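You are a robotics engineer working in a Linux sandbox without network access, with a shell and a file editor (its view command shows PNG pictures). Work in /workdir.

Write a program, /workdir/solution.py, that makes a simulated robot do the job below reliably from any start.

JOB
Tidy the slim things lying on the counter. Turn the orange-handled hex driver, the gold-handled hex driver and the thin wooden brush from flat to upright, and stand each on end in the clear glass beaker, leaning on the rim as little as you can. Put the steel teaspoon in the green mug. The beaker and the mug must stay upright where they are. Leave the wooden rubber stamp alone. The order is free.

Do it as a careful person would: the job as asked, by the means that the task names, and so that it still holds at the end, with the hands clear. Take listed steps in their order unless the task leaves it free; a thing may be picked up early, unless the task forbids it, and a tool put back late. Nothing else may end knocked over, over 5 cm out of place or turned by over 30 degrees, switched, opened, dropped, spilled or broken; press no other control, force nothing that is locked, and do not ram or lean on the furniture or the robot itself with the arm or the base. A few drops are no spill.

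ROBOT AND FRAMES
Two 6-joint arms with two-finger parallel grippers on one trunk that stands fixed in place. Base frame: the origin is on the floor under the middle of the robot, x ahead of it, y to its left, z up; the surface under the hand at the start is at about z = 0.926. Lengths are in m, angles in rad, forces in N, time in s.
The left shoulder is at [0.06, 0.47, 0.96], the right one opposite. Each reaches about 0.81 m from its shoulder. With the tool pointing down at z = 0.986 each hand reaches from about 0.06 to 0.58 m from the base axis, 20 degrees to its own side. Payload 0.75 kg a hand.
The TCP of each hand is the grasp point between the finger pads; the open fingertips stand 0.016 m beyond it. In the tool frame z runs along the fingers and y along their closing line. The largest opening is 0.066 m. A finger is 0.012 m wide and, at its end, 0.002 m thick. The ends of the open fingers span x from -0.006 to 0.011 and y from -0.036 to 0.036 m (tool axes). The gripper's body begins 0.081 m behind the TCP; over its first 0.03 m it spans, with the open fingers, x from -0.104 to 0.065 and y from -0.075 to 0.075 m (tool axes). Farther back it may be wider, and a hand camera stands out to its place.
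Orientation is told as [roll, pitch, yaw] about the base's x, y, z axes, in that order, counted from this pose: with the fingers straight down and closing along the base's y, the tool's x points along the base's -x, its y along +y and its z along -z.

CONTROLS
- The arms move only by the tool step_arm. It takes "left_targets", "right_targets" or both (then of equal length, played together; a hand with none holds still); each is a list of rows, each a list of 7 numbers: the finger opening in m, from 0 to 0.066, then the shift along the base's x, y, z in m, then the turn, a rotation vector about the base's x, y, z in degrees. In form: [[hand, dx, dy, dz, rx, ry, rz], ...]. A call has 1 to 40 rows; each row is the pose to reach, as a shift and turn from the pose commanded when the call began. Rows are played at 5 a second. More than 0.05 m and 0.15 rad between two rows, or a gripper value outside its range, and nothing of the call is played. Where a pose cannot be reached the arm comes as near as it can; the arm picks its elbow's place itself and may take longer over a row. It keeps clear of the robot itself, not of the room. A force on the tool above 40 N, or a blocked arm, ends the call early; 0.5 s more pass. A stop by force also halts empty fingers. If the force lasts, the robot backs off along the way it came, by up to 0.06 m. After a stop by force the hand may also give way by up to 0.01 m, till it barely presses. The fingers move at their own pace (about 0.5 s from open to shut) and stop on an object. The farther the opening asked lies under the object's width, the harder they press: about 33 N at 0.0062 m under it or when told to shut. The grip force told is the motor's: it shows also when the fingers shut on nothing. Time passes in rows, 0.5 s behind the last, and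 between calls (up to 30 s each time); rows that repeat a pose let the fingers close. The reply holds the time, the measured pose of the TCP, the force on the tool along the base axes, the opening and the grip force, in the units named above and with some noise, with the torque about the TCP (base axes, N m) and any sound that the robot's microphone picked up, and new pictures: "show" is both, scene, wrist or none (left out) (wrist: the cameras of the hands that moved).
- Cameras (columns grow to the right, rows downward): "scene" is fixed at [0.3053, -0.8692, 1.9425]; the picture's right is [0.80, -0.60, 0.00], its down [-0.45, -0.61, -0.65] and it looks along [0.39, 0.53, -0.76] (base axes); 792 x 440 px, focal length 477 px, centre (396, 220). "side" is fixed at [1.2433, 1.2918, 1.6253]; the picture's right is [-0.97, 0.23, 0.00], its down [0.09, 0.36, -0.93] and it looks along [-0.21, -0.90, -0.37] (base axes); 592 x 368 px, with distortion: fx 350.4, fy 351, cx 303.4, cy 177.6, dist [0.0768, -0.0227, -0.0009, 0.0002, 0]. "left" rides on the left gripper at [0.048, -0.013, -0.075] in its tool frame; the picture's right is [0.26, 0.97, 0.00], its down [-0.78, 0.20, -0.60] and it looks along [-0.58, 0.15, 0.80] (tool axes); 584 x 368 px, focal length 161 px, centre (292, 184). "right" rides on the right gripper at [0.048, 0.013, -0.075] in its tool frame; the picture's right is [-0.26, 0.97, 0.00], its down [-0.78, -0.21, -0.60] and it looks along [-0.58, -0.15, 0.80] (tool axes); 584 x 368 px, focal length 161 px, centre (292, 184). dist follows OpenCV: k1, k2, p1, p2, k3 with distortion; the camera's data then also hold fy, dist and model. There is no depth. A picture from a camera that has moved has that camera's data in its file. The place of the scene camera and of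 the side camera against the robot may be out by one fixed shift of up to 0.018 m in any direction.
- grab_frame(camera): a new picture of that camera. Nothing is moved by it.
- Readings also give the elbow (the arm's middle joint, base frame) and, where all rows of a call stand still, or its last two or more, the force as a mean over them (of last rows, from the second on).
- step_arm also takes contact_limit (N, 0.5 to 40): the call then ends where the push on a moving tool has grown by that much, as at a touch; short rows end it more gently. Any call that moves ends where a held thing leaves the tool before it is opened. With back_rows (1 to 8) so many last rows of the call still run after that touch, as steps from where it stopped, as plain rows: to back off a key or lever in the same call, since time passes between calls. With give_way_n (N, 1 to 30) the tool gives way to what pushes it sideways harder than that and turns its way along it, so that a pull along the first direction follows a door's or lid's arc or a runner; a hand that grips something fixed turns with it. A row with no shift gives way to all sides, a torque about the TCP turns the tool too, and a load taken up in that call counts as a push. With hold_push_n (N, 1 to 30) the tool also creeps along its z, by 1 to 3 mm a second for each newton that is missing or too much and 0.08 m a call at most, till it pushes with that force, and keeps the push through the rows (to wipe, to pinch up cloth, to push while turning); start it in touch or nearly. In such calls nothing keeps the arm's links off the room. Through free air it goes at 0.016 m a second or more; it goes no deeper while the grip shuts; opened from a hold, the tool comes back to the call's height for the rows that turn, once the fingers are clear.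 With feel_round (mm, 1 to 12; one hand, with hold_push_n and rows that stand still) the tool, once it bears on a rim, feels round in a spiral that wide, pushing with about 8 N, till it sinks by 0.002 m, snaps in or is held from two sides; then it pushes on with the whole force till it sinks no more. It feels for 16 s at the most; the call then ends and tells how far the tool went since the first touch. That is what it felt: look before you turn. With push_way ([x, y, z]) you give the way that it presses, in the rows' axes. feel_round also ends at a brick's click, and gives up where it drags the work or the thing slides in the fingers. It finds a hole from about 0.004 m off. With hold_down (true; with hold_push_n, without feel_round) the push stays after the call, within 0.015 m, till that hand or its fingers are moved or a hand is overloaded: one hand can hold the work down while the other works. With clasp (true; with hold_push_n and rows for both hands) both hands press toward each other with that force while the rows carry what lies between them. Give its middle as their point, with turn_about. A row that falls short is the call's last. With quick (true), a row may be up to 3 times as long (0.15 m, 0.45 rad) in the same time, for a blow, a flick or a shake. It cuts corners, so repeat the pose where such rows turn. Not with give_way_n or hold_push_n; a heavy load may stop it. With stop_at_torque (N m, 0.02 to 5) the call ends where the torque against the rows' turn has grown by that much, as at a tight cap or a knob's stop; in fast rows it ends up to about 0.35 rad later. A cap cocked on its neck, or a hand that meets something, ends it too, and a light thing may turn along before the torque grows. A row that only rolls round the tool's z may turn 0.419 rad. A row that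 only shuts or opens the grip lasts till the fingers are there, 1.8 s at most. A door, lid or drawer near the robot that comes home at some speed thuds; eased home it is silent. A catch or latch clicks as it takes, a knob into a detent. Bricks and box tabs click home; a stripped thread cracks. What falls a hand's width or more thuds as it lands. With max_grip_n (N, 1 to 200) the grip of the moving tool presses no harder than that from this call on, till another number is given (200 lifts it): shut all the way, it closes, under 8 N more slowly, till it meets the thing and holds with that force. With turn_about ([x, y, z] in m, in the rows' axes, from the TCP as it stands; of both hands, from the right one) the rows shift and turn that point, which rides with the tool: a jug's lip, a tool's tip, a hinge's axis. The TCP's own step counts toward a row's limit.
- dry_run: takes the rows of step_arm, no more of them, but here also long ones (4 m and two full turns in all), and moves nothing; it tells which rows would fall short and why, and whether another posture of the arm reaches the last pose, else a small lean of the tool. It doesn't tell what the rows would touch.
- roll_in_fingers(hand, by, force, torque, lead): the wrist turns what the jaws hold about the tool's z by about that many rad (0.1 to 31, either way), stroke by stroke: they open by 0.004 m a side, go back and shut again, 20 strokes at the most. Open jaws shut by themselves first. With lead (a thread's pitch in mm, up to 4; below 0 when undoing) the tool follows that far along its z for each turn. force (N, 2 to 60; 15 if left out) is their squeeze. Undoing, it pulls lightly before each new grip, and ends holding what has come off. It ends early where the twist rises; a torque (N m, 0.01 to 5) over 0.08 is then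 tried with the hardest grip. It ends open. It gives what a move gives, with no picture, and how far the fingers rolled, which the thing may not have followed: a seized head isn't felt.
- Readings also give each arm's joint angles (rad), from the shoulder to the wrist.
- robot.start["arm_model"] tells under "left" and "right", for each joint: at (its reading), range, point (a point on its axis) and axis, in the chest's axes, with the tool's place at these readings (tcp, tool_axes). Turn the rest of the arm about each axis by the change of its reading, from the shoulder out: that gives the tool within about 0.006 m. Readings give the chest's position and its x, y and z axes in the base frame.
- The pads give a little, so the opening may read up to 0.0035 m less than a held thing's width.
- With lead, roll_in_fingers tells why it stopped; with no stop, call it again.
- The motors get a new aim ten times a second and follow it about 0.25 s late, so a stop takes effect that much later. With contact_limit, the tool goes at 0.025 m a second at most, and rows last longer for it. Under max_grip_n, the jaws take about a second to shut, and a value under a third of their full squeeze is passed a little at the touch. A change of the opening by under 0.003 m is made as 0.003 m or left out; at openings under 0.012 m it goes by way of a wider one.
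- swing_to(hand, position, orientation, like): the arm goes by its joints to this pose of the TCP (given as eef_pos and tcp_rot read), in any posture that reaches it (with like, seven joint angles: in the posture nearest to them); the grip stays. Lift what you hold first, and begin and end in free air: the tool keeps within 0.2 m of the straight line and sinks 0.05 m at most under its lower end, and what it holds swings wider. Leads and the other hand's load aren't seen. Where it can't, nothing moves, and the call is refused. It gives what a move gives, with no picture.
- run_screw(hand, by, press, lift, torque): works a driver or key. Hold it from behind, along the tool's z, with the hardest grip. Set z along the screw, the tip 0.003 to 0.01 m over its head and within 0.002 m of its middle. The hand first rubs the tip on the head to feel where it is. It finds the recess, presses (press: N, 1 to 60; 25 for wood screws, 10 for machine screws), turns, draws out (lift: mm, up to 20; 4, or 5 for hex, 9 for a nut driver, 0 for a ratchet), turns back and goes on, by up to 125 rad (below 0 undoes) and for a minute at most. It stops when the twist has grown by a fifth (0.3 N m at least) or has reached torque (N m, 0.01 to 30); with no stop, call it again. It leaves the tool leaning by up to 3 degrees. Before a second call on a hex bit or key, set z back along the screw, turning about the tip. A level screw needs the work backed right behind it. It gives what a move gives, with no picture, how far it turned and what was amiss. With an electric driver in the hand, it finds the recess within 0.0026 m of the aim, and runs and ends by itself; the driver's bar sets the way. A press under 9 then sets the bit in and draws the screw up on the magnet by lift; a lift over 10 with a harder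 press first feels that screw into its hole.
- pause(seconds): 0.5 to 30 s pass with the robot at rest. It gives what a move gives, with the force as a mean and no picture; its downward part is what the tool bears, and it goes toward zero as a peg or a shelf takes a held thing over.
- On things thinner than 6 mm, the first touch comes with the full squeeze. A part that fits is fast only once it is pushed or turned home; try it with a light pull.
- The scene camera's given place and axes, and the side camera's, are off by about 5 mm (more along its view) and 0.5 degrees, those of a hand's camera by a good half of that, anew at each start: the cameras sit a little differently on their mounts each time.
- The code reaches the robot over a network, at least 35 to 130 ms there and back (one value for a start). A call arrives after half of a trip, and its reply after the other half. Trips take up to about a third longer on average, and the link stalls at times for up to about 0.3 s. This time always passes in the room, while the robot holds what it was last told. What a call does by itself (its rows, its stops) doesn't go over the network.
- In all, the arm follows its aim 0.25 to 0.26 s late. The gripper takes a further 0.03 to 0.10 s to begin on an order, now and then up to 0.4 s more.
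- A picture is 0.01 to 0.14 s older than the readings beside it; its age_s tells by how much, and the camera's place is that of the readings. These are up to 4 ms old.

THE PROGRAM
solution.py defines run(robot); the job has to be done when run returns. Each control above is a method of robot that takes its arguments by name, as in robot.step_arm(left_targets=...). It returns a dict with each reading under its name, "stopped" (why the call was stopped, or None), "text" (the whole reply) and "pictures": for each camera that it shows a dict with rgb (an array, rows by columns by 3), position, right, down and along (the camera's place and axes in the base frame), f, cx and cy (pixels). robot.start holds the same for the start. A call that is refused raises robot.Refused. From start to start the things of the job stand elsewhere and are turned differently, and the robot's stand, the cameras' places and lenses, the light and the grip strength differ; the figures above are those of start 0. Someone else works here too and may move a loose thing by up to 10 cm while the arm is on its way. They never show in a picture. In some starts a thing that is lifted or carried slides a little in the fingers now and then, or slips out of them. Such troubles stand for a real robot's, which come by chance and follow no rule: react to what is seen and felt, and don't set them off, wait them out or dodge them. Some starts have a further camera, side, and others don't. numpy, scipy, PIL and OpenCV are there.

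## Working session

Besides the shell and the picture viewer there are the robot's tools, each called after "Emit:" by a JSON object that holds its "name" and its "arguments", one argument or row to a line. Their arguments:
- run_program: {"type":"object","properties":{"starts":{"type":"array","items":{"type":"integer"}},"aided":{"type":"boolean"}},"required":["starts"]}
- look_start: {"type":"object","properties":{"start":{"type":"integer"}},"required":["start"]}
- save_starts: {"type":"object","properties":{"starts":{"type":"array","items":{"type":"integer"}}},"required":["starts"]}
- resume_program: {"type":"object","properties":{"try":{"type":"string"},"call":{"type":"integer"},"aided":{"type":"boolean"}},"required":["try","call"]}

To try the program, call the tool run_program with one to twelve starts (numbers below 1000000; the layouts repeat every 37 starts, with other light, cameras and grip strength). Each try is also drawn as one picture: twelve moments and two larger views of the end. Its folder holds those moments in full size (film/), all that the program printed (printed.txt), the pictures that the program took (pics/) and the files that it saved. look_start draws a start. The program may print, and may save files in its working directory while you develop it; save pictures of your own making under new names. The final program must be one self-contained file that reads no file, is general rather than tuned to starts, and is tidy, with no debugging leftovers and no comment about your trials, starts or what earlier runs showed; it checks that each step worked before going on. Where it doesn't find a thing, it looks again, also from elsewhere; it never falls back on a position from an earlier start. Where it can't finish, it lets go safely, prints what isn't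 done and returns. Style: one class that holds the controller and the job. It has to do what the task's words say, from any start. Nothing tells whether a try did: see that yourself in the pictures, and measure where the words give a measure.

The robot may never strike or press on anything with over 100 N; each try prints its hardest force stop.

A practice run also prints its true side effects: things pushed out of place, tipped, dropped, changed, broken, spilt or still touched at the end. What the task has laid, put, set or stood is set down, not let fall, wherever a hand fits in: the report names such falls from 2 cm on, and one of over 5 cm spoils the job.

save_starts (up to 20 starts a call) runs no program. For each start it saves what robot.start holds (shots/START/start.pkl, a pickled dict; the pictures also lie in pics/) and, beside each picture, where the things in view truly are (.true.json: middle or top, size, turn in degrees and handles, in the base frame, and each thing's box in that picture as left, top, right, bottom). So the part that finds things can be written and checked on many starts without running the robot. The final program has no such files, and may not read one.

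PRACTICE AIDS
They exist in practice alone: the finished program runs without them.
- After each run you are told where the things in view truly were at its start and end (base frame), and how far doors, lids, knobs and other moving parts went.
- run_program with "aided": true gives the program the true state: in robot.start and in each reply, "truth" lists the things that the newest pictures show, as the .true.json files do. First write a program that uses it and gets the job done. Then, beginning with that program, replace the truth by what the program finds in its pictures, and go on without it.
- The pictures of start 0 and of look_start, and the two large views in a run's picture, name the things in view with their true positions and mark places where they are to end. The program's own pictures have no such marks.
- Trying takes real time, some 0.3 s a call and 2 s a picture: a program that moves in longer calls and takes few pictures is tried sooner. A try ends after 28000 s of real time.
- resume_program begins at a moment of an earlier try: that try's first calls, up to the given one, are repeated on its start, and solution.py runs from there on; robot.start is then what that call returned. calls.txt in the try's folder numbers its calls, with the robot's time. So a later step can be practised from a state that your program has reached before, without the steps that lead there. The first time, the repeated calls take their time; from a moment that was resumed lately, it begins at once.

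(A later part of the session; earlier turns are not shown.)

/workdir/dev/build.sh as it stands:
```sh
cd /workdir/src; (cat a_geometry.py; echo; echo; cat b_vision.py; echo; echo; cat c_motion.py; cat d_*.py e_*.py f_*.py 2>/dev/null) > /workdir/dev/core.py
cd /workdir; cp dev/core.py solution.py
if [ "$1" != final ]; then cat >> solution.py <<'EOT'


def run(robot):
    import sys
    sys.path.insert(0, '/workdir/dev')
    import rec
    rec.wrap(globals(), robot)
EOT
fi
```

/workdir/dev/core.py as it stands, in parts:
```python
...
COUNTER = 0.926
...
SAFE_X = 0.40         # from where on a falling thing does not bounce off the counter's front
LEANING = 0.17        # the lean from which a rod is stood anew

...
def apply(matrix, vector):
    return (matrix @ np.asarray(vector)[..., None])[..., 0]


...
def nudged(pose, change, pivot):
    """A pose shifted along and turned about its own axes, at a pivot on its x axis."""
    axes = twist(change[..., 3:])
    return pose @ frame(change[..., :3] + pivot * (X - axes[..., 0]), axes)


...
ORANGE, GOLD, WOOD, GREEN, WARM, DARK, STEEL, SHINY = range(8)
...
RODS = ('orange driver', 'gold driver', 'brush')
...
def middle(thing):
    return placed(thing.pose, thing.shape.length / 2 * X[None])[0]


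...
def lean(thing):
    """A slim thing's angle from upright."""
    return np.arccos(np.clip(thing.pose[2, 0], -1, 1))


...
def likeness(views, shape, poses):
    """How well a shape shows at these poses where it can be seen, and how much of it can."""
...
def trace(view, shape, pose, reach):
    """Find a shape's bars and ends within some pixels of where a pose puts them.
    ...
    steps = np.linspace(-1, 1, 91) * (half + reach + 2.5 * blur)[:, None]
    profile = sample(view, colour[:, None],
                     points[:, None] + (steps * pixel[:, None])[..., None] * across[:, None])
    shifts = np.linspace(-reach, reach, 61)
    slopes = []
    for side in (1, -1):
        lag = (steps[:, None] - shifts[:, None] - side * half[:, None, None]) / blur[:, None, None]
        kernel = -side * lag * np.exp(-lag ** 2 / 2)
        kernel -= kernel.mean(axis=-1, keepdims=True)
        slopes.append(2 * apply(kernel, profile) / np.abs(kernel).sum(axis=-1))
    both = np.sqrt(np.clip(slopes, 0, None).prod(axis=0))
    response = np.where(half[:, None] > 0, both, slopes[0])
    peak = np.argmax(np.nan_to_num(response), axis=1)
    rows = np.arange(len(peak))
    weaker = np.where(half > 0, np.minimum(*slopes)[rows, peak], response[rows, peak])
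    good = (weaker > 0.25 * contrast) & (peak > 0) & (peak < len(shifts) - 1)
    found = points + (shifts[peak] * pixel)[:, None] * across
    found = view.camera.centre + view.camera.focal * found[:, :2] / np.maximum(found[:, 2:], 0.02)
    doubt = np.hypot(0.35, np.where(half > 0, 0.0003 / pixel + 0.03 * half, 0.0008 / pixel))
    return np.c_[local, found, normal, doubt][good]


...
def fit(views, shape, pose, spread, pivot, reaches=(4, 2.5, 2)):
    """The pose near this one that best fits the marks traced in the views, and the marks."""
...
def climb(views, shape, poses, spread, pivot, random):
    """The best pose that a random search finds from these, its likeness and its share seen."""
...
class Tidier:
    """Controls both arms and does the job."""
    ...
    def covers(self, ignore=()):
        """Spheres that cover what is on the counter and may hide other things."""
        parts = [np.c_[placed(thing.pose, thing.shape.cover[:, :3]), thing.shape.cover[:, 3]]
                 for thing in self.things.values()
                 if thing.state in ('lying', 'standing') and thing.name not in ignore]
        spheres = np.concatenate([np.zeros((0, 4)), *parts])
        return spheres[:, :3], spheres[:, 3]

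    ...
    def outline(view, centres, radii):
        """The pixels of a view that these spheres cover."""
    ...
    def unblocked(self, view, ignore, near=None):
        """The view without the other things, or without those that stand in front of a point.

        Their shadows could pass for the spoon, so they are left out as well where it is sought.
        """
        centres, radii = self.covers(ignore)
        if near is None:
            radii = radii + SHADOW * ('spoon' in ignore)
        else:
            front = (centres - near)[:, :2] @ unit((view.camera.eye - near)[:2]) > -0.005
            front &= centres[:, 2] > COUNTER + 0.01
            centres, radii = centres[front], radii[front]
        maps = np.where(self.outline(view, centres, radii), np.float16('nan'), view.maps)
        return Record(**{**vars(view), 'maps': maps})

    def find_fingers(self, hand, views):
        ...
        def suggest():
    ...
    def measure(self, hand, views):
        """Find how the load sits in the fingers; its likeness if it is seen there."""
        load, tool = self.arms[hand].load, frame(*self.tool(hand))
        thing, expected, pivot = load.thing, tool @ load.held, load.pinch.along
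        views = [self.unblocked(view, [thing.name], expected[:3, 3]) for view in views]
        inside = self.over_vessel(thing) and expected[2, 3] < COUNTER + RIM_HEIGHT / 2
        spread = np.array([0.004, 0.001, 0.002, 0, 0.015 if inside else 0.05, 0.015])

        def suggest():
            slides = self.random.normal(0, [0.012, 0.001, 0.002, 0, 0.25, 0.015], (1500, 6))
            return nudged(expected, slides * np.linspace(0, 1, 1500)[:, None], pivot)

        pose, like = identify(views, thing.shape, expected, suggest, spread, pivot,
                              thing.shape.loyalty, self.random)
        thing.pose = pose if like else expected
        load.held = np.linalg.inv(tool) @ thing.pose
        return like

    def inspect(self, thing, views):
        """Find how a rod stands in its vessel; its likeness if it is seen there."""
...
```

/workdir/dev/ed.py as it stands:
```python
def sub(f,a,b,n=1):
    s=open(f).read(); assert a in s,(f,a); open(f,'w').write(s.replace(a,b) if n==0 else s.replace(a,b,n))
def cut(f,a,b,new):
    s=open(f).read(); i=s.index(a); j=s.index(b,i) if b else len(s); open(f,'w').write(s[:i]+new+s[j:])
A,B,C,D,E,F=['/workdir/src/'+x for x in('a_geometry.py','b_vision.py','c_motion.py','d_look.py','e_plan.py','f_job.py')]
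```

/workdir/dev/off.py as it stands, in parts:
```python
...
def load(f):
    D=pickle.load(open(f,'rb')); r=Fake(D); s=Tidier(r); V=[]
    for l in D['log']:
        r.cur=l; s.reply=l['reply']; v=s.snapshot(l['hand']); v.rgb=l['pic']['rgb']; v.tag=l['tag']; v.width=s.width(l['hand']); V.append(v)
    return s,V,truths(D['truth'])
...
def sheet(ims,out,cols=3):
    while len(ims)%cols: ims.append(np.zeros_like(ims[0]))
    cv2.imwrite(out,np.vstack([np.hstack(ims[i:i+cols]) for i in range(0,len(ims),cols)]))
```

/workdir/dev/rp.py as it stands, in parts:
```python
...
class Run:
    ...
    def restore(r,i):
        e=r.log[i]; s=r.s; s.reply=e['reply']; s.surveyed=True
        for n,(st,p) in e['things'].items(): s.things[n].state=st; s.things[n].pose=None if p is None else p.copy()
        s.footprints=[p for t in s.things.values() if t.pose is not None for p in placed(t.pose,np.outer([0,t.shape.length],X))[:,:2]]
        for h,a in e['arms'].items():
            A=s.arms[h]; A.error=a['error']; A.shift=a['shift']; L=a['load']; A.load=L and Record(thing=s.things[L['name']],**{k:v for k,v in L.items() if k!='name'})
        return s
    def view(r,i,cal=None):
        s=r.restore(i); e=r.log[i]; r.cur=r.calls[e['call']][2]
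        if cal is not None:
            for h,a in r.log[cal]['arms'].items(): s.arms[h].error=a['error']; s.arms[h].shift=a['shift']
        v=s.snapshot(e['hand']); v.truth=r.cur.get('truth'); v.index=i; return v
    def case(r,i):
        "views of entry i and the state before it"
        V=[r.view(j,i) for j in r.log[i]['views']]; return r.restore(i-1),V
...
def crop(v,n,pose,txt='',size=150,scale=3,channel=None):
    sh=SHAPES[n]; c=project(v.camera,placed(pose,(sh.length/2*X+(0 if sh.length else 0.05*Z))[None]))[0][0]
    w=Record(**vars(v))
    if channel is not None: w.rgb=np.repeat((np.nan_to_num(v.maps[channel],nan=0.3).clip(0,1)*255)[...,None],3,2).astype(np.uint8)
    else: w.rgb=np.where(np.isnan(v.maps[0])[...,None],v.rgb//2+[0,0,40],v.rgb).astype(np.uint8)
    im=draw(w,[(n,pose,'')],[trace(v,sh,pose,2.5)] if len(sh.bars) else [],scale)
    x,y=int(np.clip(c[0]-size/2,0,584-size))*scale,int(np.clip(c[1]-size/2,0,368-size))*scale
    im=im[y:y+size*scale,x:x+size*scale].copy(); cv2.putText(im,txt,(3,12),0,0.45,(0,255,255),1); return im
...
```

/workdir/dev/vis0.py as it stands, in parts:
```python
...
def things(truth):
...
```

```bash
cd /workdir/dev; cat > t40.py <<'EOF'
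"benchmark of inspect: per-view likeness of the expected pose and of the best alternative"
from rp import *
import core
R=[]
for d in sorted(sum([glob.glob('/workdir/runs/%s*'%a) for a in sys.argv[2:]],[])):
    r=Run(d[14:]); done=set()
    for i,e in enumerate(r.log):
        if e['kind']!='inspect' or tuple(e['views']) in done or len(e['views'])!=2: continue
        done.add(tuple(e['views'])); s,V=r.case(i)
        where=r.log[e['views'][0]]['where']
        if 'stand_rod' not in where: continue
        T=[t for v in V for t in (v.truth or [])]
        for n in RODS:
            s=r.restore(i-1); t=s.things[n]
            if t.state!='standing': continue
            B=s.things['beaker']; U=[s.unblocked(v,[n],middle(B)) for v in V]; row=dict(run=d[14:],i=i,name=n,fresh=n==e['name'] or False,before=np.degrees(lean(t)))
            c=[x for x in T if x['name']==('lacquer brush' if n=='brush' else 'hex driver') and x['tilt']>30]
            row['truth']=sorted({90-x['tilt'] for x in c})
            got={}
            def spy(views,shape,expected,suggest,spread,pivot,loyalty,random):
                a=fit(views,shape,expected,spread,pivot,(5,3,2))[0]; b=fit(views,shape,climb(views,shape,suggest(),spread,pivot,random)[0],spread,pivot,(5,3,2))[0]
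                for k,p in (('exp',a),('alt',b)): got[k]=dict(lean=np.degrees(np.arccos(p[2,0])),pool=likeness(views,shape,p),each=[likeness([v],shape,p) for v in views])
                return a,0
            core.identify=spy; s.random=np.random.default_rng(0); s.inspect(t,V); row.update(got); R.append(row)
pickle.dump(R,open(sys.argv[1],'wb'))
EOF
(OMP_NUM_THREADS=1 python t40.py i1.pkl 024 025 &  OMP_NUM_THREADS=1 python t40.py i2.pkl 026 027 029; wait); cat > t41.py <<'EOF'
import pickle,numpy as np
np.set_printoptions(suppress=True,linewidth=200,precision=2)
R=sum([pickle.load(open('i%d.pkl'%k,'rb')) for k in (1,2)],[]); ev=lambda l,s:l*np.sqrt(s/(s+1.5))
print(len(R))
for r in R:
    a,b=r['exp'],r['alt']; ratio=ev(*b['pool'])/max(ev(*a['pool']),1e-3)
    if (b['lean']>8 and ratio>1.0) or max(r['truth'] or [0])>8 or a['pool'][0]<0.45:
        print(r['run'],r['i'],r['name'][:3],'F' if r['fresh'] else ' ',r['truth'],'exp %.0f'%a['lean'],np.ravel(a['pool']),np.ravel(a['each']),'alt %.0f'%b['lean'],np.ravel(b['pool']),np.ravel(b['each']),'ratio %.2f'%ratio)
EOF
python t41.py
```

```text
305
024_start64 167 ora   [] exp 0 [0.34 0.12] [0.55 0.28 0.   0.  ] alt 6 [0.52 0.38] [0.34 0.39 0.5  0.2 ] ratio 2.58
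024_start68 181 ora   [] exp 1 [0.06 0.06] [0.19 0.29 0.   0.  ] alt 20 [0.57 0.33] [0.   0.32 0.65 0.27] ratio 20.00
024_start71 118 ora   [] exp 2 [0.07 0.02] [0.12 0.04 0.   0.  ] alt 18 [0.33 0.46] [0.14 0.53 0.43 0.13] ratio 19.00
024_start72 151 ora   [] exp 1 [0.42 0.14] [0.68 0.35 0.   0.  ] alt 13 [0.52 0.54] [0.   0.45 0.69 0.33] ratio 2.13
024_start73 115 ora   [] exp 0 [0.41 1.01] [0.27 1.   0.5  0.35] alt 2 [0.55 1.21] [0.35 1.   0.69 0.55] ratio 1.40
024_start74 140 ora   [] exp 3 [0.05 0.05] [0.08 0.08 0.   0.  ] alt 34 [0.29 0.97] [0.05 0.45 0.36 0.68] ratio 20.29
024_start76 101 ora   [] exp 1 [0.35 0.5 ] [0.46 1.   0.   0.04] alt 14 [0.44 0.79] [0.21 1.   0.6  0.31] ratio 1.47
024_start76 162 ora   [] exp 1 [0.19 0.22] [0.3  0.39 0.   0.04] alt 14 [0.56 0.51] [0.01 0.32 0.71 0.33] ratio 4.05
024_start78 88 ora   [] exp 1 [0.34 0.92] [0.43 1.   0.08 0.24] alt 2 [0.57 1.12] [0.42 1.   0.64 0.41] ratio 1.77
024_start80 100 ora   [] exp 2 [0.45 0.79] [0.45 1.   0.34 0.28] alt 5 [0.39 0.8 ] [0.43 1.   0.25 0.28] ratio 0.88
024_start80 100 gol F [] exp 1 [0.64 1.05] [0.26 1.   0.85 0.55] alt 10 [0.85 0.8 ] [0.2  0.25 0.9  0.68] ratio 1.22
025_start81 89 ora   [] exp 3 [0.42 0.63] [0.5  1.   0.   0.04] alt 1 [0.47 0.64] [0.52 1.   0.1  0.04] ratio 1.12
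025_start81 125 ora   [] exp 3 [0.28 0.3 ] [0.47 0.52 0.   0.08] alt 11 [0.45 0.45] [0.1  0.41 0.55 0.27] ratio 1.91
025_start82 83 ora   [] exp 2 [0.35 1.06] [0.52 1.   0.11 0.48] alt 1 [0.65 0.98] [0.52 1.   0.64 0.41] ratio 1.82
025_start82 142 ora   [] exp 0 [0.32 0.52] [0.33 1.   0.25 0.17] alt 9 [0.39 0.87] [0.39 0.89 0.35 0.59] ratio 1.45
025_start85 111 ora   [] exp 0 [0.29 0.18] [0.05 0.11 0.31 0.12] alt 6 [0.34 0.79] [0.41 0.37 0.26 0.59] ratio 2.11
025_start87 126 ora F [] exp 1 [0.08 1.07] [0.03 1.   0.11 0.55] alt 28 [0.6  1.13] [0.16 1.   0.83 0.65] ratio 7.52
025_start87 186 ora   [] exp 30 [0.21 1.26] [0.26 0.72 0.14 0.72] alt 24 [0.69 1.05] [0.43 0.63 0.74 0.59] ratio 3.13
025_start87 186 bru F [] exp 2 [0.38 1.37] [0.   0.64 0.58 0.86] alt 3 [0.54 1.38] [0.37 0.82 0.63 0.77] ratio 1.44
025_start88 124 ora   [] exp 2 [0.3  0.11] [0.47 0.24 0.   0.  ] alt 12 [0.47 0.29] [0.3  0.31 0.43 0.13] ratio 2.34
025_start89 116 ora   [] exp 1 [0.   0.81] [0.   1.   0.   0.28] alt 12 [0.26 0.72] [0.01 1.   0.56 0.2 ] ratio 150.22
025_start89 151 ora   [] exp 1 [0.   0.11] [0.   0.15 0.   0.04] alt 4 [0.24 0.25] [0.36 0.45 0.   0.04] ratio 89.03
025_start89 151 gol F [] exp 3 [0.03 1.19] [0.   1.   0.05 0.68] alt 2 [0.48 0.48] [0.59 1.   0.   0.  ] ratio 11.67
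025_start90 135 ora   [] exp 1 [0.35 0.29] [0.44 0.56 0.   0.  ] alt 12 [0.48 0.48] [0.05 0.39 0.65 0.27] ratio 1.70
025_start92 109 ora   [] exp 1 [0.3 0.2] [0.41 0.41 0.   0.  ] alt 2 [0.54 0.68] [0.52 0.39 0.46 0.48] ratio 2.95
026_start100 110 ora   [0, 15] exp 0 [0.58 1.04] [0.58 0.72 0.41 0.41] alt 2 [0.4  1.24] [0.34 0.96 0.4  0.41] ratio 0.72
026_start100 110 gol F [0, 15] exp 13 [0.2  1.16] [0.31 0.59 0.07 0.68] alt 29 [0.88 1.04] [0.48 0.28 0.89 0.81] ratio 4.38
026_start100 161 ora   [0] exp 1 [0.42 0.86] [0.48 1.   0.3  0.41] alt 1 [0.7  0.99] [0.43 1.   0.8  0.55] ratio 1.73
026_start100 161 gol F [0] exp 1 [0.68 0.79] [0.55 0.41 0.64 0.61] alt 9 [0.77 0.77] [0.22 0.21 0.8  0.68] ratio 1.13
026_start101 58 ora F [-15] exp 13 [0.1  0.94] [0.14 1.   0.03 0.35] alt 31 [0.5  0.52] [0.58 0.89 0.   0.  ] ratio 3.90
026_start101 176 ora   [0] exp 1 [0.35 0.27] [0.41 0.35 0.21 0.12] alt 10 [0.58 1.13] [0.   0.41 0.67 0.96] ratio 2.80
026_start102 54 ora F [-25] exp 15 [0.5  1.22] [0.2  1.   0.78 0.48] alt 25 [0.81 1.27] [0.73 1.   0.77 0.55] ratio 1.64
026_start103 58 ora F [-27] exp 14 [0.03 1.32] [0.04 1.   0.   0.35] alt 32 [0.69 0.99] [0.72 0.89 0.11 0.11] ratio 20.81
026_start104 151 gol   [0] exp 1 [0.03 0.83] [0.13 0.24 0.01 0.72] alt 4 [0.49 0.36] [0.   0.   0.49 0.36] ratio 11.77
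026_start104 151 bru F [-5] exp 15 [0.21 1.22] [0.26 0.77 0.18 0.86] alt 5 [0.77 1.14] [0.61 0.82 0.78 0.77] ratio 3.56
026_start105 135 ora   [-16, -1] exp 1 [0.18 0.64] [-0.06  0.41  0.23  0.52] alt 24 [0.7  0.64] [0.62 0.49 0.64 0.48] ratio 3.82
026_start105 135 gol F [-16, -1] exp 14 [0.49 0.94] [0.41 1.   0.48 0.61] alt 18 [0.74 1.17] [0.4  1.   0.84 0.85] ratio 1.61
026_start105 207 ora   [-23, -12] exp 1 [0.01 0.68] [0.   0.11 0.01 0.65] alt 20 [0.31 0.53] [0.   0.48 0.37 0.41] ratio 32.56
026_start105 207 gol   [-23, -12] exp 19 [0.14 0.8 ] [0.04 0.76 0.16 0.61] alt 22 [0.35 0.83] [0.   0.85 0.44 0.61] ratio 2.51
026_start106 175 bru F [12] exp 14 [0.75 0.72] [0.57 0.32 0.71 0.59] alt 7 [0.83 0.86] [0.6  0.23 0.79 0.77] ratio 1.18
026_start107 104 gol F [0] exp 14 [0.14 1.28] [0.17 1.   0.08 0.48] alt 1 [0.87 1.05] [0.87 0.83 0.63 0.41] ratio 5.80
026_start108 54 ora F [15] exp 14 [0.01 1.22] [0.01 1.   0.   0.48] alt 32 [0.7  1.06] [0.67 1.   0.55 0.35] ratio 122.19
026_start108 156 ora   [0] exp 1 [0.11 0.08] [0.17 0.17 0.   0.  ] alt 21 [0.54 0.55] [0.24 0.52 0.65 0.27] ratio 11.39
026_start109 133 ora   [0, 23] exp 1 [0.29 0.66] [0.53 0.63 0.   0.31] alt 14 [0.58 0.8 ] [0.36 0.69 0.63 0.41] ratio 2.16
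026_start109 133 gol F [0, 23] exp 12 [0.25 0.81] [0.36 1.   0.   0.24] alt 23 [0.82 0.99] [0.81 1.   0.65 0.41] ratio 3.55
026_start110 92 ora   [-6, 0] exp 0 [0.36 1.  ] [0.61 0.69 0.07 0.52] alt 1 [0.66 0.96] [0.7  0.76 0.44 0.41] ratio 1.80
026_start110 92 gol F [-6, 0] exp 14 [0.35 0.95] [0.11 0.69 0.48 0.48] alt 13 [0.73 1.06] [0.79 0.89 0.52 0.48] ratio 2.18
026_start110 173 ora   [0] exp 1 [0.05 0.18] [0.08 0.41 0.   0.  ] alt 13 [0.52 0.57] [0.04 0.52 0.71 0.33] ratio 16.18
026_start111 54 ora F [-10] exp 14 [0.37 1.27] [0.03 1.   0.76 0.48] alt 21 [0.87 1.16] [0.89 0.96 0.63 0.41] ratio 2.28
026_start111 150 ora   [0] exp 2 [0.1  0.04] [0.21 0.11 0.   0.  ] alt 33 [0.37 0.59] [0.   0.56 0.51 0.35] ratio 11.38
027_start112 121 ora   [] exp 1 [0.26 0.09] [0.37 0.15 0.   0.  ] alt 12 [0.51 0.57] [0.18 0.45 0.65 0.27] ratio 4.23
027_start113 147 ora   [] exp 1 [0.05 0.23] [0.07 0.41 0.   0.  ] alt 24 [0.58 0.59] [0.15 0.32 0.66 0.41] ratio 16.52
027_start115 137 ora   [] exp 3 [0.37 0.47] [0.   0.15 0.42 0.39] alt 12 [0.18 0.67] [0.27 0.45 0.09 0.41] ratio 0.56
027_start142 99 gol F [] exp 0 [0.64 0.91] [0.18 0.49 0.66 0.83] alt 18 [0.85 0.82] [0.61 0.45 0.84 0.75] ratio 1.30
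027_start142 133 ora   [] exp 1 [0.34 0.2 ] [0.61 1.   0.   0.  ] alt 11 [0.64 0.53] [0.37 1.   0.69 0.33] ratio 2.76
027_start142 133 gol   [] exp 5 [0.82 0.64] [0.13 0.15 0.84 0.61] alt 11 [0.88 0.73] [0.19 0.24 0.91 0.68] ratio 1.12
027_start179 90 ora   [] exp 0 [0.88 0.85] [0.28 0.36 0.92 0.75] alt 9 [0.93 0.77] [0.21 0.08 0.93 0.75] ratio 1.02
027_start179 121 ora   [] exp 0 [0.7  0.59] [0.19 0.19 0.71 0.55] alt 12 [0.76 0.62] [0.17 0.04 0.76 0.61] ratio 1.11
027_start179 121 gol   [] exp 2 [0.42 0.32] [0.66 1.   0.03 0.04] alt 7 [0.55 0.6 ] [0.5  1.   0.52 0.33] ratio 1.66
027_start93 132 ora   [] exp 2 [0.23 0.07] [0.38 0.15 0.   0.  ] alt 14 [0.56 0.5 ] [0.24 0.45 0.65 0.27] ratio 5.71
027_start94 142 ora   [] exp 1 [0.12 0.04] [0.24 0.08 0.   0.  ] alt 8 [0.46 0.38] [0.14 0.37 0.56 0.2 ] ratio 11.04
027_start95 134 ora   [] exp 1 [0.28 0.22] [0.38 0.41 0.   0.  ] alt 1 [0.49 0.4 ] [0.36 0.45 0.43 0.13] ratio 2.20
027_start97 140 ora   [] exp 2 [0.43 0.19] [0.63 0.45 0.   0.  ] alt 9 [0.41 0.76] [0.32 0.35 0.39 0.61] ratio 1.65
027_start98 99 ora   [] exp 0 [0.41 0.78] [0.53 1.   0.14 0.24] alt 3 [0.61 0.82] [0.55 0.96 0.53 0.28] ratio 1.52
027_start99 156 gol   [] exp 1 [0.25 0.16] [0.23 0.28 0.17 0.04] alt 13 [0.46 0.48] [0.   0.45 0.65 0.27] ratio 2.92
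```

```bash
cd /workdir; cp dev/core.py dev/core_028.py; PYTHONPATH=dev python - <<'EOF'
from ed import *
# marks beside a mask
sub(B, """        kernel -= kernel.mean(axis=-1, keepdims=True)
        slopes.append(2 * apply(kernel, profile) / np.abs(kernel).sum(axis=-1))
""", """        kernel -= kernel.mean(axis=-1, keepdims=True)
        kernel /= np.abs(kernel).sum(axis=-1, keepdims=True)
        hidden = apply(np.abs(kernel), np.isnan(profile)) > 0.05
        slopes.append(np.where(hidden, np.nan, 2 * apply(kernel, np.nan_to_num(profile))))
""")
sub(B, """    good = (weaker > 0.25 * contrast) & (peak > 0) & (peak < len(shifts) - 1)
""", """    padded = np.pad(response, [(0, 0), (1, 1)], constant_values=np.nan)
    good = (weaker > 0.25 * contrast) & np.isfinite(padded[rows, peak] + padded[rows, peak + 2])
""")
# the veil of the glass
sub(D, """        Their shadows could pass for the spoon, so they are left out as well where it is sought.
        \"\"\"
        centres, radii = self.covers(ignore)
""", """        Their shadows could pass for the spoon, so they are left out as well where it is sought.
        The point is one near a vessel, where colours are heightened to make up for the glass.
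        \"\"\"
        (centres, radii), maps = self.covers(ignore), view.maps.copy()
""")
sub(D, """            centres, radii = centres[front], radii[front]
        maps = np.where(self.outline(view, centres, radii), np.float16('nan'), view.maps)
""", """            centres, radii = centres[front], radii[front]
            maps[:DARK] *= GLASS_GAIN
        maps[:, self.outline(view, centres, radii)] = np.nan
""")
sub(A, """LEANING = 0.17 """, """GLASS_GAIN = 1.5      # how much paler colours are behind the beaker's wall
LEANING = 0.17 """)
# slides need the watcher
sub(F, """        \"\"\"Find how the load sits in the fingers; its likeness if it is seen there.\"\"\"
""", """        \"\"\"Find how the load sits in the fingers; its likeness if it is seen there.

        Only the first view, from the side, can tell that it has slid or tipped.
        \"\"\"
""")
sub(F, """            return nudged(expected, slides * np.linspace(0, 1, 1500)[:, None], pivot)
""", """            poses = nudged(expected, slides * np.linspace(0, 1, 1500)[:, None], pivot)
            like, seen = likeness(views[:1], thing.shape, poses)
            return poses[(like > 0.5) & (seen > CLEAR_VIEW)]
""")
sub(A, """GLASS_GAIN = 1.5 """, """CLEAR_VIEW = 0.65     # how much of a thing a view has to show to tell how it stands
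GLASS_GAIN = 1.5 """)
EOF
sh dev/build.sh; cd dev; cat > t42.py <<'EOF'
"replay measure chains with the old and the new code"
from rp import *
import core, core_028
R=[]
def variant(s,k):
    core.GLASS_GAIN=1.0 if k=='nogain' else 1.5
    if k=='old': return core_028.Tidier.measure
    return core.Tidier.measure
VAR=('old','nogain','new')
for d in sorted(sum([glob.glob('/workdir/runs/%s*'%a) for a in sys.argv[2:]],[])):
    r=Run(d[14:]); held={}; last=None; chain=0; previous=-99
    for i,e in enumerate(r.log):
        if e['kind']!='measure': continue
        h=[h for h,a in e['arms'].items() if a['load']][0]; s,V=r.case(i); L=s.arms[h].load
        if not hasattr(L,'pinch'): L.pinch=Record(along=0.122)
        fresh=last is None or last[0]!=e['name'] or not np.allclose(L.held,last[1]); last=(e['name'],e['arms'][h]['load']['held'])
        if fresh: held={k:L.held.copy() for k in VAR}; chain+=1
        row=dict(run=d[14:],i=i,name=e['name'],chain=(d[14:],chain),z=e['things'][e['name']][1][2,3]-COUNTER)
        T=[t for v in V for t in (v.truth or []) if t['name']==('lacquer brush' if e['name']=='brush' else 'hex driver')]
        for k in VAR:
            f=variant(s,k); M=core_028 if k=='old' else core; s.unblocked=M.Tidier.unblocked.__get__(s)
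            L.held=held[k].copy(); s.random=np.random.default_rng(0); like=f(s,h,V); held[k]=L.held.copy()
            v=s.unblocked(V[0],[e['name']],L.thing.pose[:3,3]); m=M.trace(v,L.thing.shape,L.thing.pose,2.5)
            true=min(T,key=lambda t:np.linalg.norm(t['centre']-middle(L.thing)))['tilt'] if T else np.nan
            row[k]=(like,((m[:,0]>0.005)&(m[:,0]<0.08)).sum(),np.degrees(np.arcsin(-L.held[2,0])),*(L.held[:3,3]*1e3),np.degrees(lean(L.thing))-abs(90-true),likeness([v],L.thing.shape,L.thing.pose)[0])
        R.append(row)
pickle.dump(R,open(sys.argv[1],'wb'))
EOF
cat > t43.py <<'EOF'
import pickle,numpy as np,sys
np.set_printoptions(suppress=True,linewidth=200,precision=1)
R=sum([pickle.load(open(f,'rb')) for f in sys.argv[1:]],[])
ks=[k for k in R[0] if k not in('run','i','name','chain','z')]
for name in ('orange driver','gold driver','brush','spoon'):
  for zone,(lo,hi) in dict(over=(0.09,1),mid=(0.04,0.09),low=(-1,0.04)).items():
    I=[i for i,r in enumerate(R) if r['name']==name and lo<r['z']<=hi]
    if not I: continue
    print(name,zone)
    for k in ks:
        n=np.array([R[i][k][1] for i in I]); like=np.array([R[i][k][0] for i in I]); te=np.array([R[i][k][6] for i in I]); wl=np.array([R[i][k][7] for i in I])
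        J=[i for i in I if i and R[i-1]['chain']==R[i]['chain']]
        d=np.array([np.subtract(R[i][k][2:6],R[i-1][k][2:6]) for i in J]+[[0]*4]); f=np.linalg.norm(d[:,1:],axis=1); te=np.abs(np.r_[te[np.isfinite(te)],0])
        print('   %-6s n %d marks %.1f few %d like %.2f zero %d wl10 %.2f| dpitch med %.2f p90 %.2f max %.1f| dfoot med %.1f p90 %.1f max %.1f | true lean err mean %.2f max %.1f'%(k,len(I),n.mean(),(n<3).sum(),like.mean(),(like==0).sum(),np.percentile(wl,10),np.median(abs(d[:,0])),np.percentile(abs(d[:,0]),90),abs(d[:,0]).max(),np.median(f),np.percentile(f,90),f.max(),te.mean(),te.max()))
for r in R:
    p=[r[k][2] for k in ks]
    if np.ptp(p)>3: print(r['run'],r['i'],r['name'],'z %.0f'%(r['z']*1e3),np.array(p),[round(float(r[k][7]),2) for k in ks],[round(float(r[k][6]),1) for k in ks])
EOF
(OMP_NUM_THREADS=1 timeout 560 python t42.py m1.pkl 024 025 &  OMP_NUM_THREADS=1 timeout 560 python t42.py m2.pkl 026 027 029; wait); python t43.py m1.pkl m2.pkl; OMP_NUM_THREADS=1 python t36.py
```

```text
orange driver over
   old    n 124 marks 6.9 few 1 like 0.90 zero 0 wl10 0.74| dpitch med 0.21 p90 0.64 max 2.2| dfoot med 1.4 p90 2.6 max 5.8 | true lean err mean 0.50 max 1.8
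   nogain n 124 marks 6.9 few 1 like 0.90 zero 0 wl10 0.74| dpitch med 0.19 p90 0.60 max 2.3| dfoot med 1.3 p90 2.6 max 6.1 | true lean err mean 0.51 max 2.0
   new    n 124 marks 6.9 few 0 like 0.93 zero 0 wl10 0.81| dpitch med 0.20 p90 0.60 max 2.1| dfoot med 1.3 p90 2.6 max 5.7 | true lean err mean 0.50 max 1.9
orange driver mid
   old    n 102 marks 6.8 few 0 like 0.84 zero 1 wl10 0.64| dpitch med 0.14 p90 0.49 max 3.1| dfoot med 1.2 p90 3.3 max 8.8 | true lean err mean 0.43 max 1.2
   nogain n 102 marks 6.8 few 0 like 0.84 zero 0 wl10 0.64| dpitch med 0.17 p90 0.71 max 3.4| dfoot med 1.2 p90 3.2 max 9.7 | true lean err mean 0.39 max 1.2
   new    n 102 marks 6.9 few 0 like 0.89 zero 0 wl10 0.72| dpitch med 0.14 p90 0.56 max 2.6| dfoot med 1.2 p90 3.1 max 7.4 | true lean err mean 0.46 max 1.7
orange driver low
   old    n 125 marks 5.2 few 10 like 0.71 zero 0 wl10 0.46| dpitch med 0.15 p90 0.51 max 1.4| dfoot med 1.3 p90 2.5 max 4.6 | true lean err mean 0.45 max 1.0
   nogain n 125 marks 5.1 few 10 like 0.71 zero 0 wl10 0.46| dpitch med 0.16 p90 0.49 max 1.6| dfoot med 1.3 p90 2.3 max 5.3 | true lean err mean 0.42 max 1.0
   new    n 125 marks 6.2 few 3 like 0.80 zero 1 wl10 0.62| dpitch med 0.15 p90 0.50 max 1.6| dfoot med 1.2 p90 2.4 max 4.1 | true lean err mean 0.54 max 1.9
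gold driver over
   old    n 127 marks 6.7 few 1 like 0.89 zero 0 wl10 0.74| dpitch med 0.27 p90 0.69 max 1.9| dfoot med 1.4 p90 2.9 max 5.2 | true lean err mean 0.46 max 1.6
   nogain n 127 marks 6.7 few 0 like 0.89 zero 0 wl10 0.74| dpitch med 0.27 p90 0.80 max 1.8| dfoot med 1.5 p90 2.9 max 6.2 | true lean err mean 0.45 max 1.7
   new    n 127 marks 6.8 few 0 like 0.92 zero 0 wl10 0.78| dpitch med 0.28 p90 0.87 max 1.9| dfoot med 1.4 p90 2.8 max 5.1 | true lean err mean 0.46 max 1.8
gold driver mid
   old    n 103 marks 4.6 few 27 like 0.83 zero 0 wl10 0.61| dpitch med 0.34 p90 1.63 max 5.5| dfoot med 1.6 p90 4.0 max 13.2 | true lean err mean 0.65 max 2.3
   nogain n 103 marks 4.9 few 27 like 0.83 zero 0 wl10 0.61| dpitch med 0.33 p90 1.37 max 5.9| dfoot med 1.6 p90 3.2 max 13.4 | true lean err mean 0.71 max 5.3
   new    n 103 marks 5.2 few 25 like 0.87 zero 0 wl10 0.69| dpitch med 0.33 p90 1.38 max 5.7| dfoot med 1.5 p90 3.8 max 13.3 | true lean err mean 0.69 max 3.6
gold driver low
   old    n 141 marks 2.1 few 97 like 0.77 zero 0 wl10 0.47| dpitch med 0.17 p90 0.66 max 11.2| dfoot med 1.4 p90 2.4 max 17.6 | true lean err mean 0.70 max 5.0
   nogain n 141 marks 3.5 few 55 like 0.76 zero 0 wl10 0.47| dpitch med 0.17 p90 0.60 max 2.2| dfoot med 1.4 p90 2.4 max 4.1 | true lean err mean 0.76 max 4.2
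   new    n 141 marks 4.2 few 43 like 0.84 zero 0 wl10 0.60| dpitch med 0.18 p90 0.63 max 5.4| dfoot med 1.5 p90 2.4 max 12.7 | true lean err mean 0.77 max 3.8
brush over
   old    n 119 marks 5.7 few 5 like 0.95 zero 0 wl10 0.84| dpitch med 0.23 p90 0.78 max 5.9| dfoot med 1.4 p90 2.6 max 16.6 | true lean err mean 0.57 max 3.2
   nogain n 119 marks 5.9 few 1 like 0.94 zero 0 wl10 0.88| dpitch med 0.23 p90 0.93 max 6.7| dfoot med 1.6 p90 2.8 max 17.4 | true lean err mean 0.54 max 3.4
   new    n 119 marks 5.9 few 1 like 0.95 zero 0 wl10 0.90| dpitch med 0.23 p90 0.99 max 6.7| dfoot med 1.6 p90 2.8 max 17.4 | true lean err mean 0.53 max 2.9
brush mid
   old    n 90 marks 4.5 few 10 like 0.94 zero 0 wl10 0.84| dpitch med 0.17 p90 0.54 max 2.9| dfoot med 1.3 p90 2.5 max 6.8 | true lean err mean 0.54 max 1.1
   nogain n 90 marks 5.7 few 0 like 0.93 zero 0 wl10 0.85| dpitch med 0.16 p90 0.52 max 1.3| dfoot med 1.4 p90 2.7 max 7.1 | true lean err mean 0.55 max 1.7
   new    n 90 marks 5.7 few 0 like 0.94 zero 0 wl10 0.88| dpitch med 0.15 p90 0.49 max 1.3| dfoot med 1.4 p90 2.5 max 5.7 | true lean err mean 0.54 max 1.7
brush low
   old    n 131 marks 2.0 few 92 like 0.82 zero 2 wl10 0.51| dpitch med 0.15 p90 1.01 max 3.3| dfoot med 1.7 p90 3.4 max 9.7 | true lean err mean 0.58 max 2.0
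   nogain n 131 marks 4.4 few 33 like 0.83 zero 0 wl10 0.56| dpitch med 0.24 p90 1.12 max 2.0| dfoot med 1.8 p90 4.7 max 12.0 | true lean err mean 0.49 max 1.2
   new    n 131 marks 4.5 few 32 like 0.87 zero 0 wl10 0.64| dpitch med 0.24 p90 1.14 max 2.0| dfoot med 1.8 p90 4.6 max 12.7 | true lean err mean 0.51 max 1.2
spoon over
   old    n 50 marks 2.9 few 23 like 0.19 zero 32 wl10 0.13| dpitch med 0.00 p90 0.00 max 0.0| dfoot med 0.0 p90 0.0 max 0.0 | true lean err mean 2.20 max 22.2
   nogain n 50 marks 2.9 few 22 like 0.21 zero 30 wl10 0.13| dpitch med 0.00 p90 0.00 max 0.0| dfoot med 0.0 p90 0.0 max 0.0 | true lean err mean 2.26 max 22.2
   new    n 50 marks 2.9 few 22 like 0.21 zero 30 wl10 0.13| dpitch med 0.00 p90 0.00 max 0.0| dfoot med 0.0 p90 0.0 max 0.0 | true lean err mean 2.26 max 22.2
024_start76 139 brush z 11 [-4.5 -1.2 -0.7] [0.59, 0.72, 0.76] [nan, nan, nan]
024_start76 144 brush z 15 [-5.2 -1.5 -1.1] [0.89, 0.68, 0.71] [nan, nan, nan]
024_start76 149 brush z 13 [-5.9 -2.4 -1.8] [0.82, 0.81, 0.81] [nan, nan, nan]
024_start76 154 brush z 18 [-5.9 -1.8 -1.4] [0.76, 0.73, 0.76] [nan, nan, nan]
024_start76 159 brush z 14 [-6.9 -2.  -1.5] [0.59, 0.73, 0.77] [nan, nan, nan]
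026_start100 153 gold driver z 19 [18.  17.6 14.6] [0.68, 0.69, 0.5] [0.6, 0.9, 3.8]
026_start100 158 gold driver z 8 [17.9 17.6 14.5] [0.38, 0.53, 0.53] [0.6, 0.6, 2.8]
026_start105 122 gold driver z 56 [33.1 37.8 38.9] [0.81, 0.78, 0.83] [-1.7, -5.3, -3.6]
026_start105 164 brush z 110 [ 2.3  1.9 -1.8] [0.47, 0.55, 0.67] [1.3, 1.0, 0.9]
027_start142 90 gold driver z 19 [41.8 31.  31.4] [0.48, 0.48, 0.72] [nan, nan, nan]
027_start142 93 gold driver z 18 [41.7 30.3 30.8] [0.39, 0.83, 0.88] [nan, nan, nan]
027_start142 96 gold driver z 4 [41.6 29.8 30.3] [0.34, 0.81, 0.85] [nan, nan, nan]
027_start97 84 gold driver z 52 [18.9 18.9 22.6] [0.82, 0.82, 0.81] [nan, nan, nan]
027_start97 88 gold driver z 54 [19.2 19.1 25.2] [0.8, 0.8, 0.85] [nan, nan, nan]
295 beaker True [0.6222 0.0578] like 0.96 tip [122.4  -0.2  -4.2] pitch 30.1 foot [-74.6  34.8 106.2] lean [-0.4 -0.2] toolpitch 29.8 per view [[0.9, 0.95], [0.88, 0.59]] [9, 7]
299 beaker True [0.6216 0.0563] like 0.80 tip [122.2  -0.1  -3.8] pitch 30.2 foot [ -6.9  11.5 110.5] lean [-0.3 -0.4] toolpitch 30.1 per view [[0.55, 0.95], [0.88, 0.59]] [4, 7]
303 beaker True [0.6216 0.0558] like 0.84 tip [122.3  -0.1  -3.6] pitch 30.3 foot [-11.3  10.  109.5] lean [-0.3 -0.9] toolpitch 30.3 per view [[0.66, 0.95], [0.88, 0.59]] [8, 7]
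308 beaker True [0.6231 0.0579] like 0.80 tip [122.3  -0.2  -3.7] pitch 30.2 foot [-13.2   7.1  75.5] lean [ 0.  -0.5] toolpitch 30.5 per view [[0.68, 0.95], [0.78, 0.59]] [10, 6]
312 beaker True [0.6227 0.0579] like 0.76 tip [122.6  -0.1  -3.8] pitch 30.3 foot [-11.   10.1  54.3] lean [0.1 0.4] toolpitch 30.2 per view [[0.43, 0.95], [0.88, 0.59]] [4, 7]
316 beaker True [0.6231 0.0578] like 0.70 tip [122.7   0.1  -3.8] pitch 30.5 foot [-12.9  11.6  15. ] lean [ 0.2 -0.6] toolpitch 30.9 per view [[0.2, 0.86], [0.88, 0.59]] [2, 7]
321 beaker True [0.6232 0.058 ] like 0.70 tip [122.8   0.1  -3.6] pitch 30.5 foot [-7.6 11.8 19.5] lean [-0.3  0.1] toolpitch 30.2 per view [[0.22, 0.86], [0.88, 0.59]] [2, 6]
325 beaker True [0.6174 0.0605] like 0.77 tip [122.7   0.6  -4. ] pitch 30.5 foot [-19.1  13.9  16.5] lean [ 9.  -2.6] toolpitch 39.8 per view [[0.44, 0.86], [0.86, 0.59]] [2, 7]
330 beaker True [0.6133 0.0633] like 0.75 tip [122.9   0.5  -3.2] pitch 31.0 foot [-19.7  12.9  17.9] lean [ 7.9 -2.7] toolpitch 39.3 per view [[0.48, 0.86], [0.8, 0.59]] [4, 7]
333 beaker True [0.6119 0.0645] like 0.71 tip [122.8   0.7  -3. ] pitch 31.0 foot [-20.3  12.8  10.8] lean [ 7.3 -1.7] toolpitch 38.5 per view [[0.35, 0.86], [0.81, 0.59]] [2, 7]
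inspect 0.6459897760130636 [ 7.3 -1.7] [-20.7  11.4  10.8]
```

```bash
cd /workdir/dev; cat > t44.py <<'EOF'
from rp import *
import core
R=sum([pickle.load(open(f,'rb')) for f in ('m1.pkl','m2.pkl')],[]); ims=[]
for run,i in (('027_start97',84),('027_start97',88),('026_start100',153),('026_start105',122)):
    r=Run(run); s,V=r.case(i); h=[h for h,a in s.arms.items() if a.load][0]; L=s.arms[h].load; held=L.held.copy()
    for g in (1.0,1.5):
        core.GLASS_GAIN=g; L.held=held.copy(); s.random=np.random.default_rng(0); s.measure(h,V); p=L.thing.pose; U=[s.unblocked(v,[L.thing.name],p[:3,3]) for v in V]
        print(run,i,g,'pitch %.1f'%np.degrees(np.arcsin(-L.held[2,0])),[np.round(likeness([u],L.thing.shape,p),2) for u in U])
        ims.append(crop(U[0],L.thing.name,p,'%s %d g%.1f'%(run,i,g),80,4))
    ims.append(crop(U[0],L.thing.name,p,'',80,4,GOLD)); ims.append(crop(U[1],L.thing.name,p,'',320,1))
sheet(ims,'a.png',4)
EOF
OMP_NUM_THREADS=1 python t44.py
```

```text
027_start97 84 1.0 pitch 18.9 [array([0.82, 0.76]), array([0.61, 0.35])]
027_start97 84 1.5 pitch 17.3 [array([0.86, 0.76]), array([0.59, 0.35])]
027_start97 88 1.0 pitch 19.2 [array([0.8 , 0.76]), array([0.59, 0.35])]
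027_start97 88 1.5 pitch 19.2 [array([0.84, 0.76]), array([0.59, 0.35])]
026_start100 153 1.0 pitch 13.8 [array([0.52, 0.53]), array([0.73, 0.35])]
026_start100 153 1.5 pitch 18.0 [array([0.73, 0.43]), array([0.56, 0.35])]
026_start105 122 1.0 pitch 36.6 [array([0.78, 0.69]), array([0.78, 0.41])]
026_start105 122 1.5 pitch 36.6 [array([0.83, 0.69]), array([0.78, 0.41])]
```

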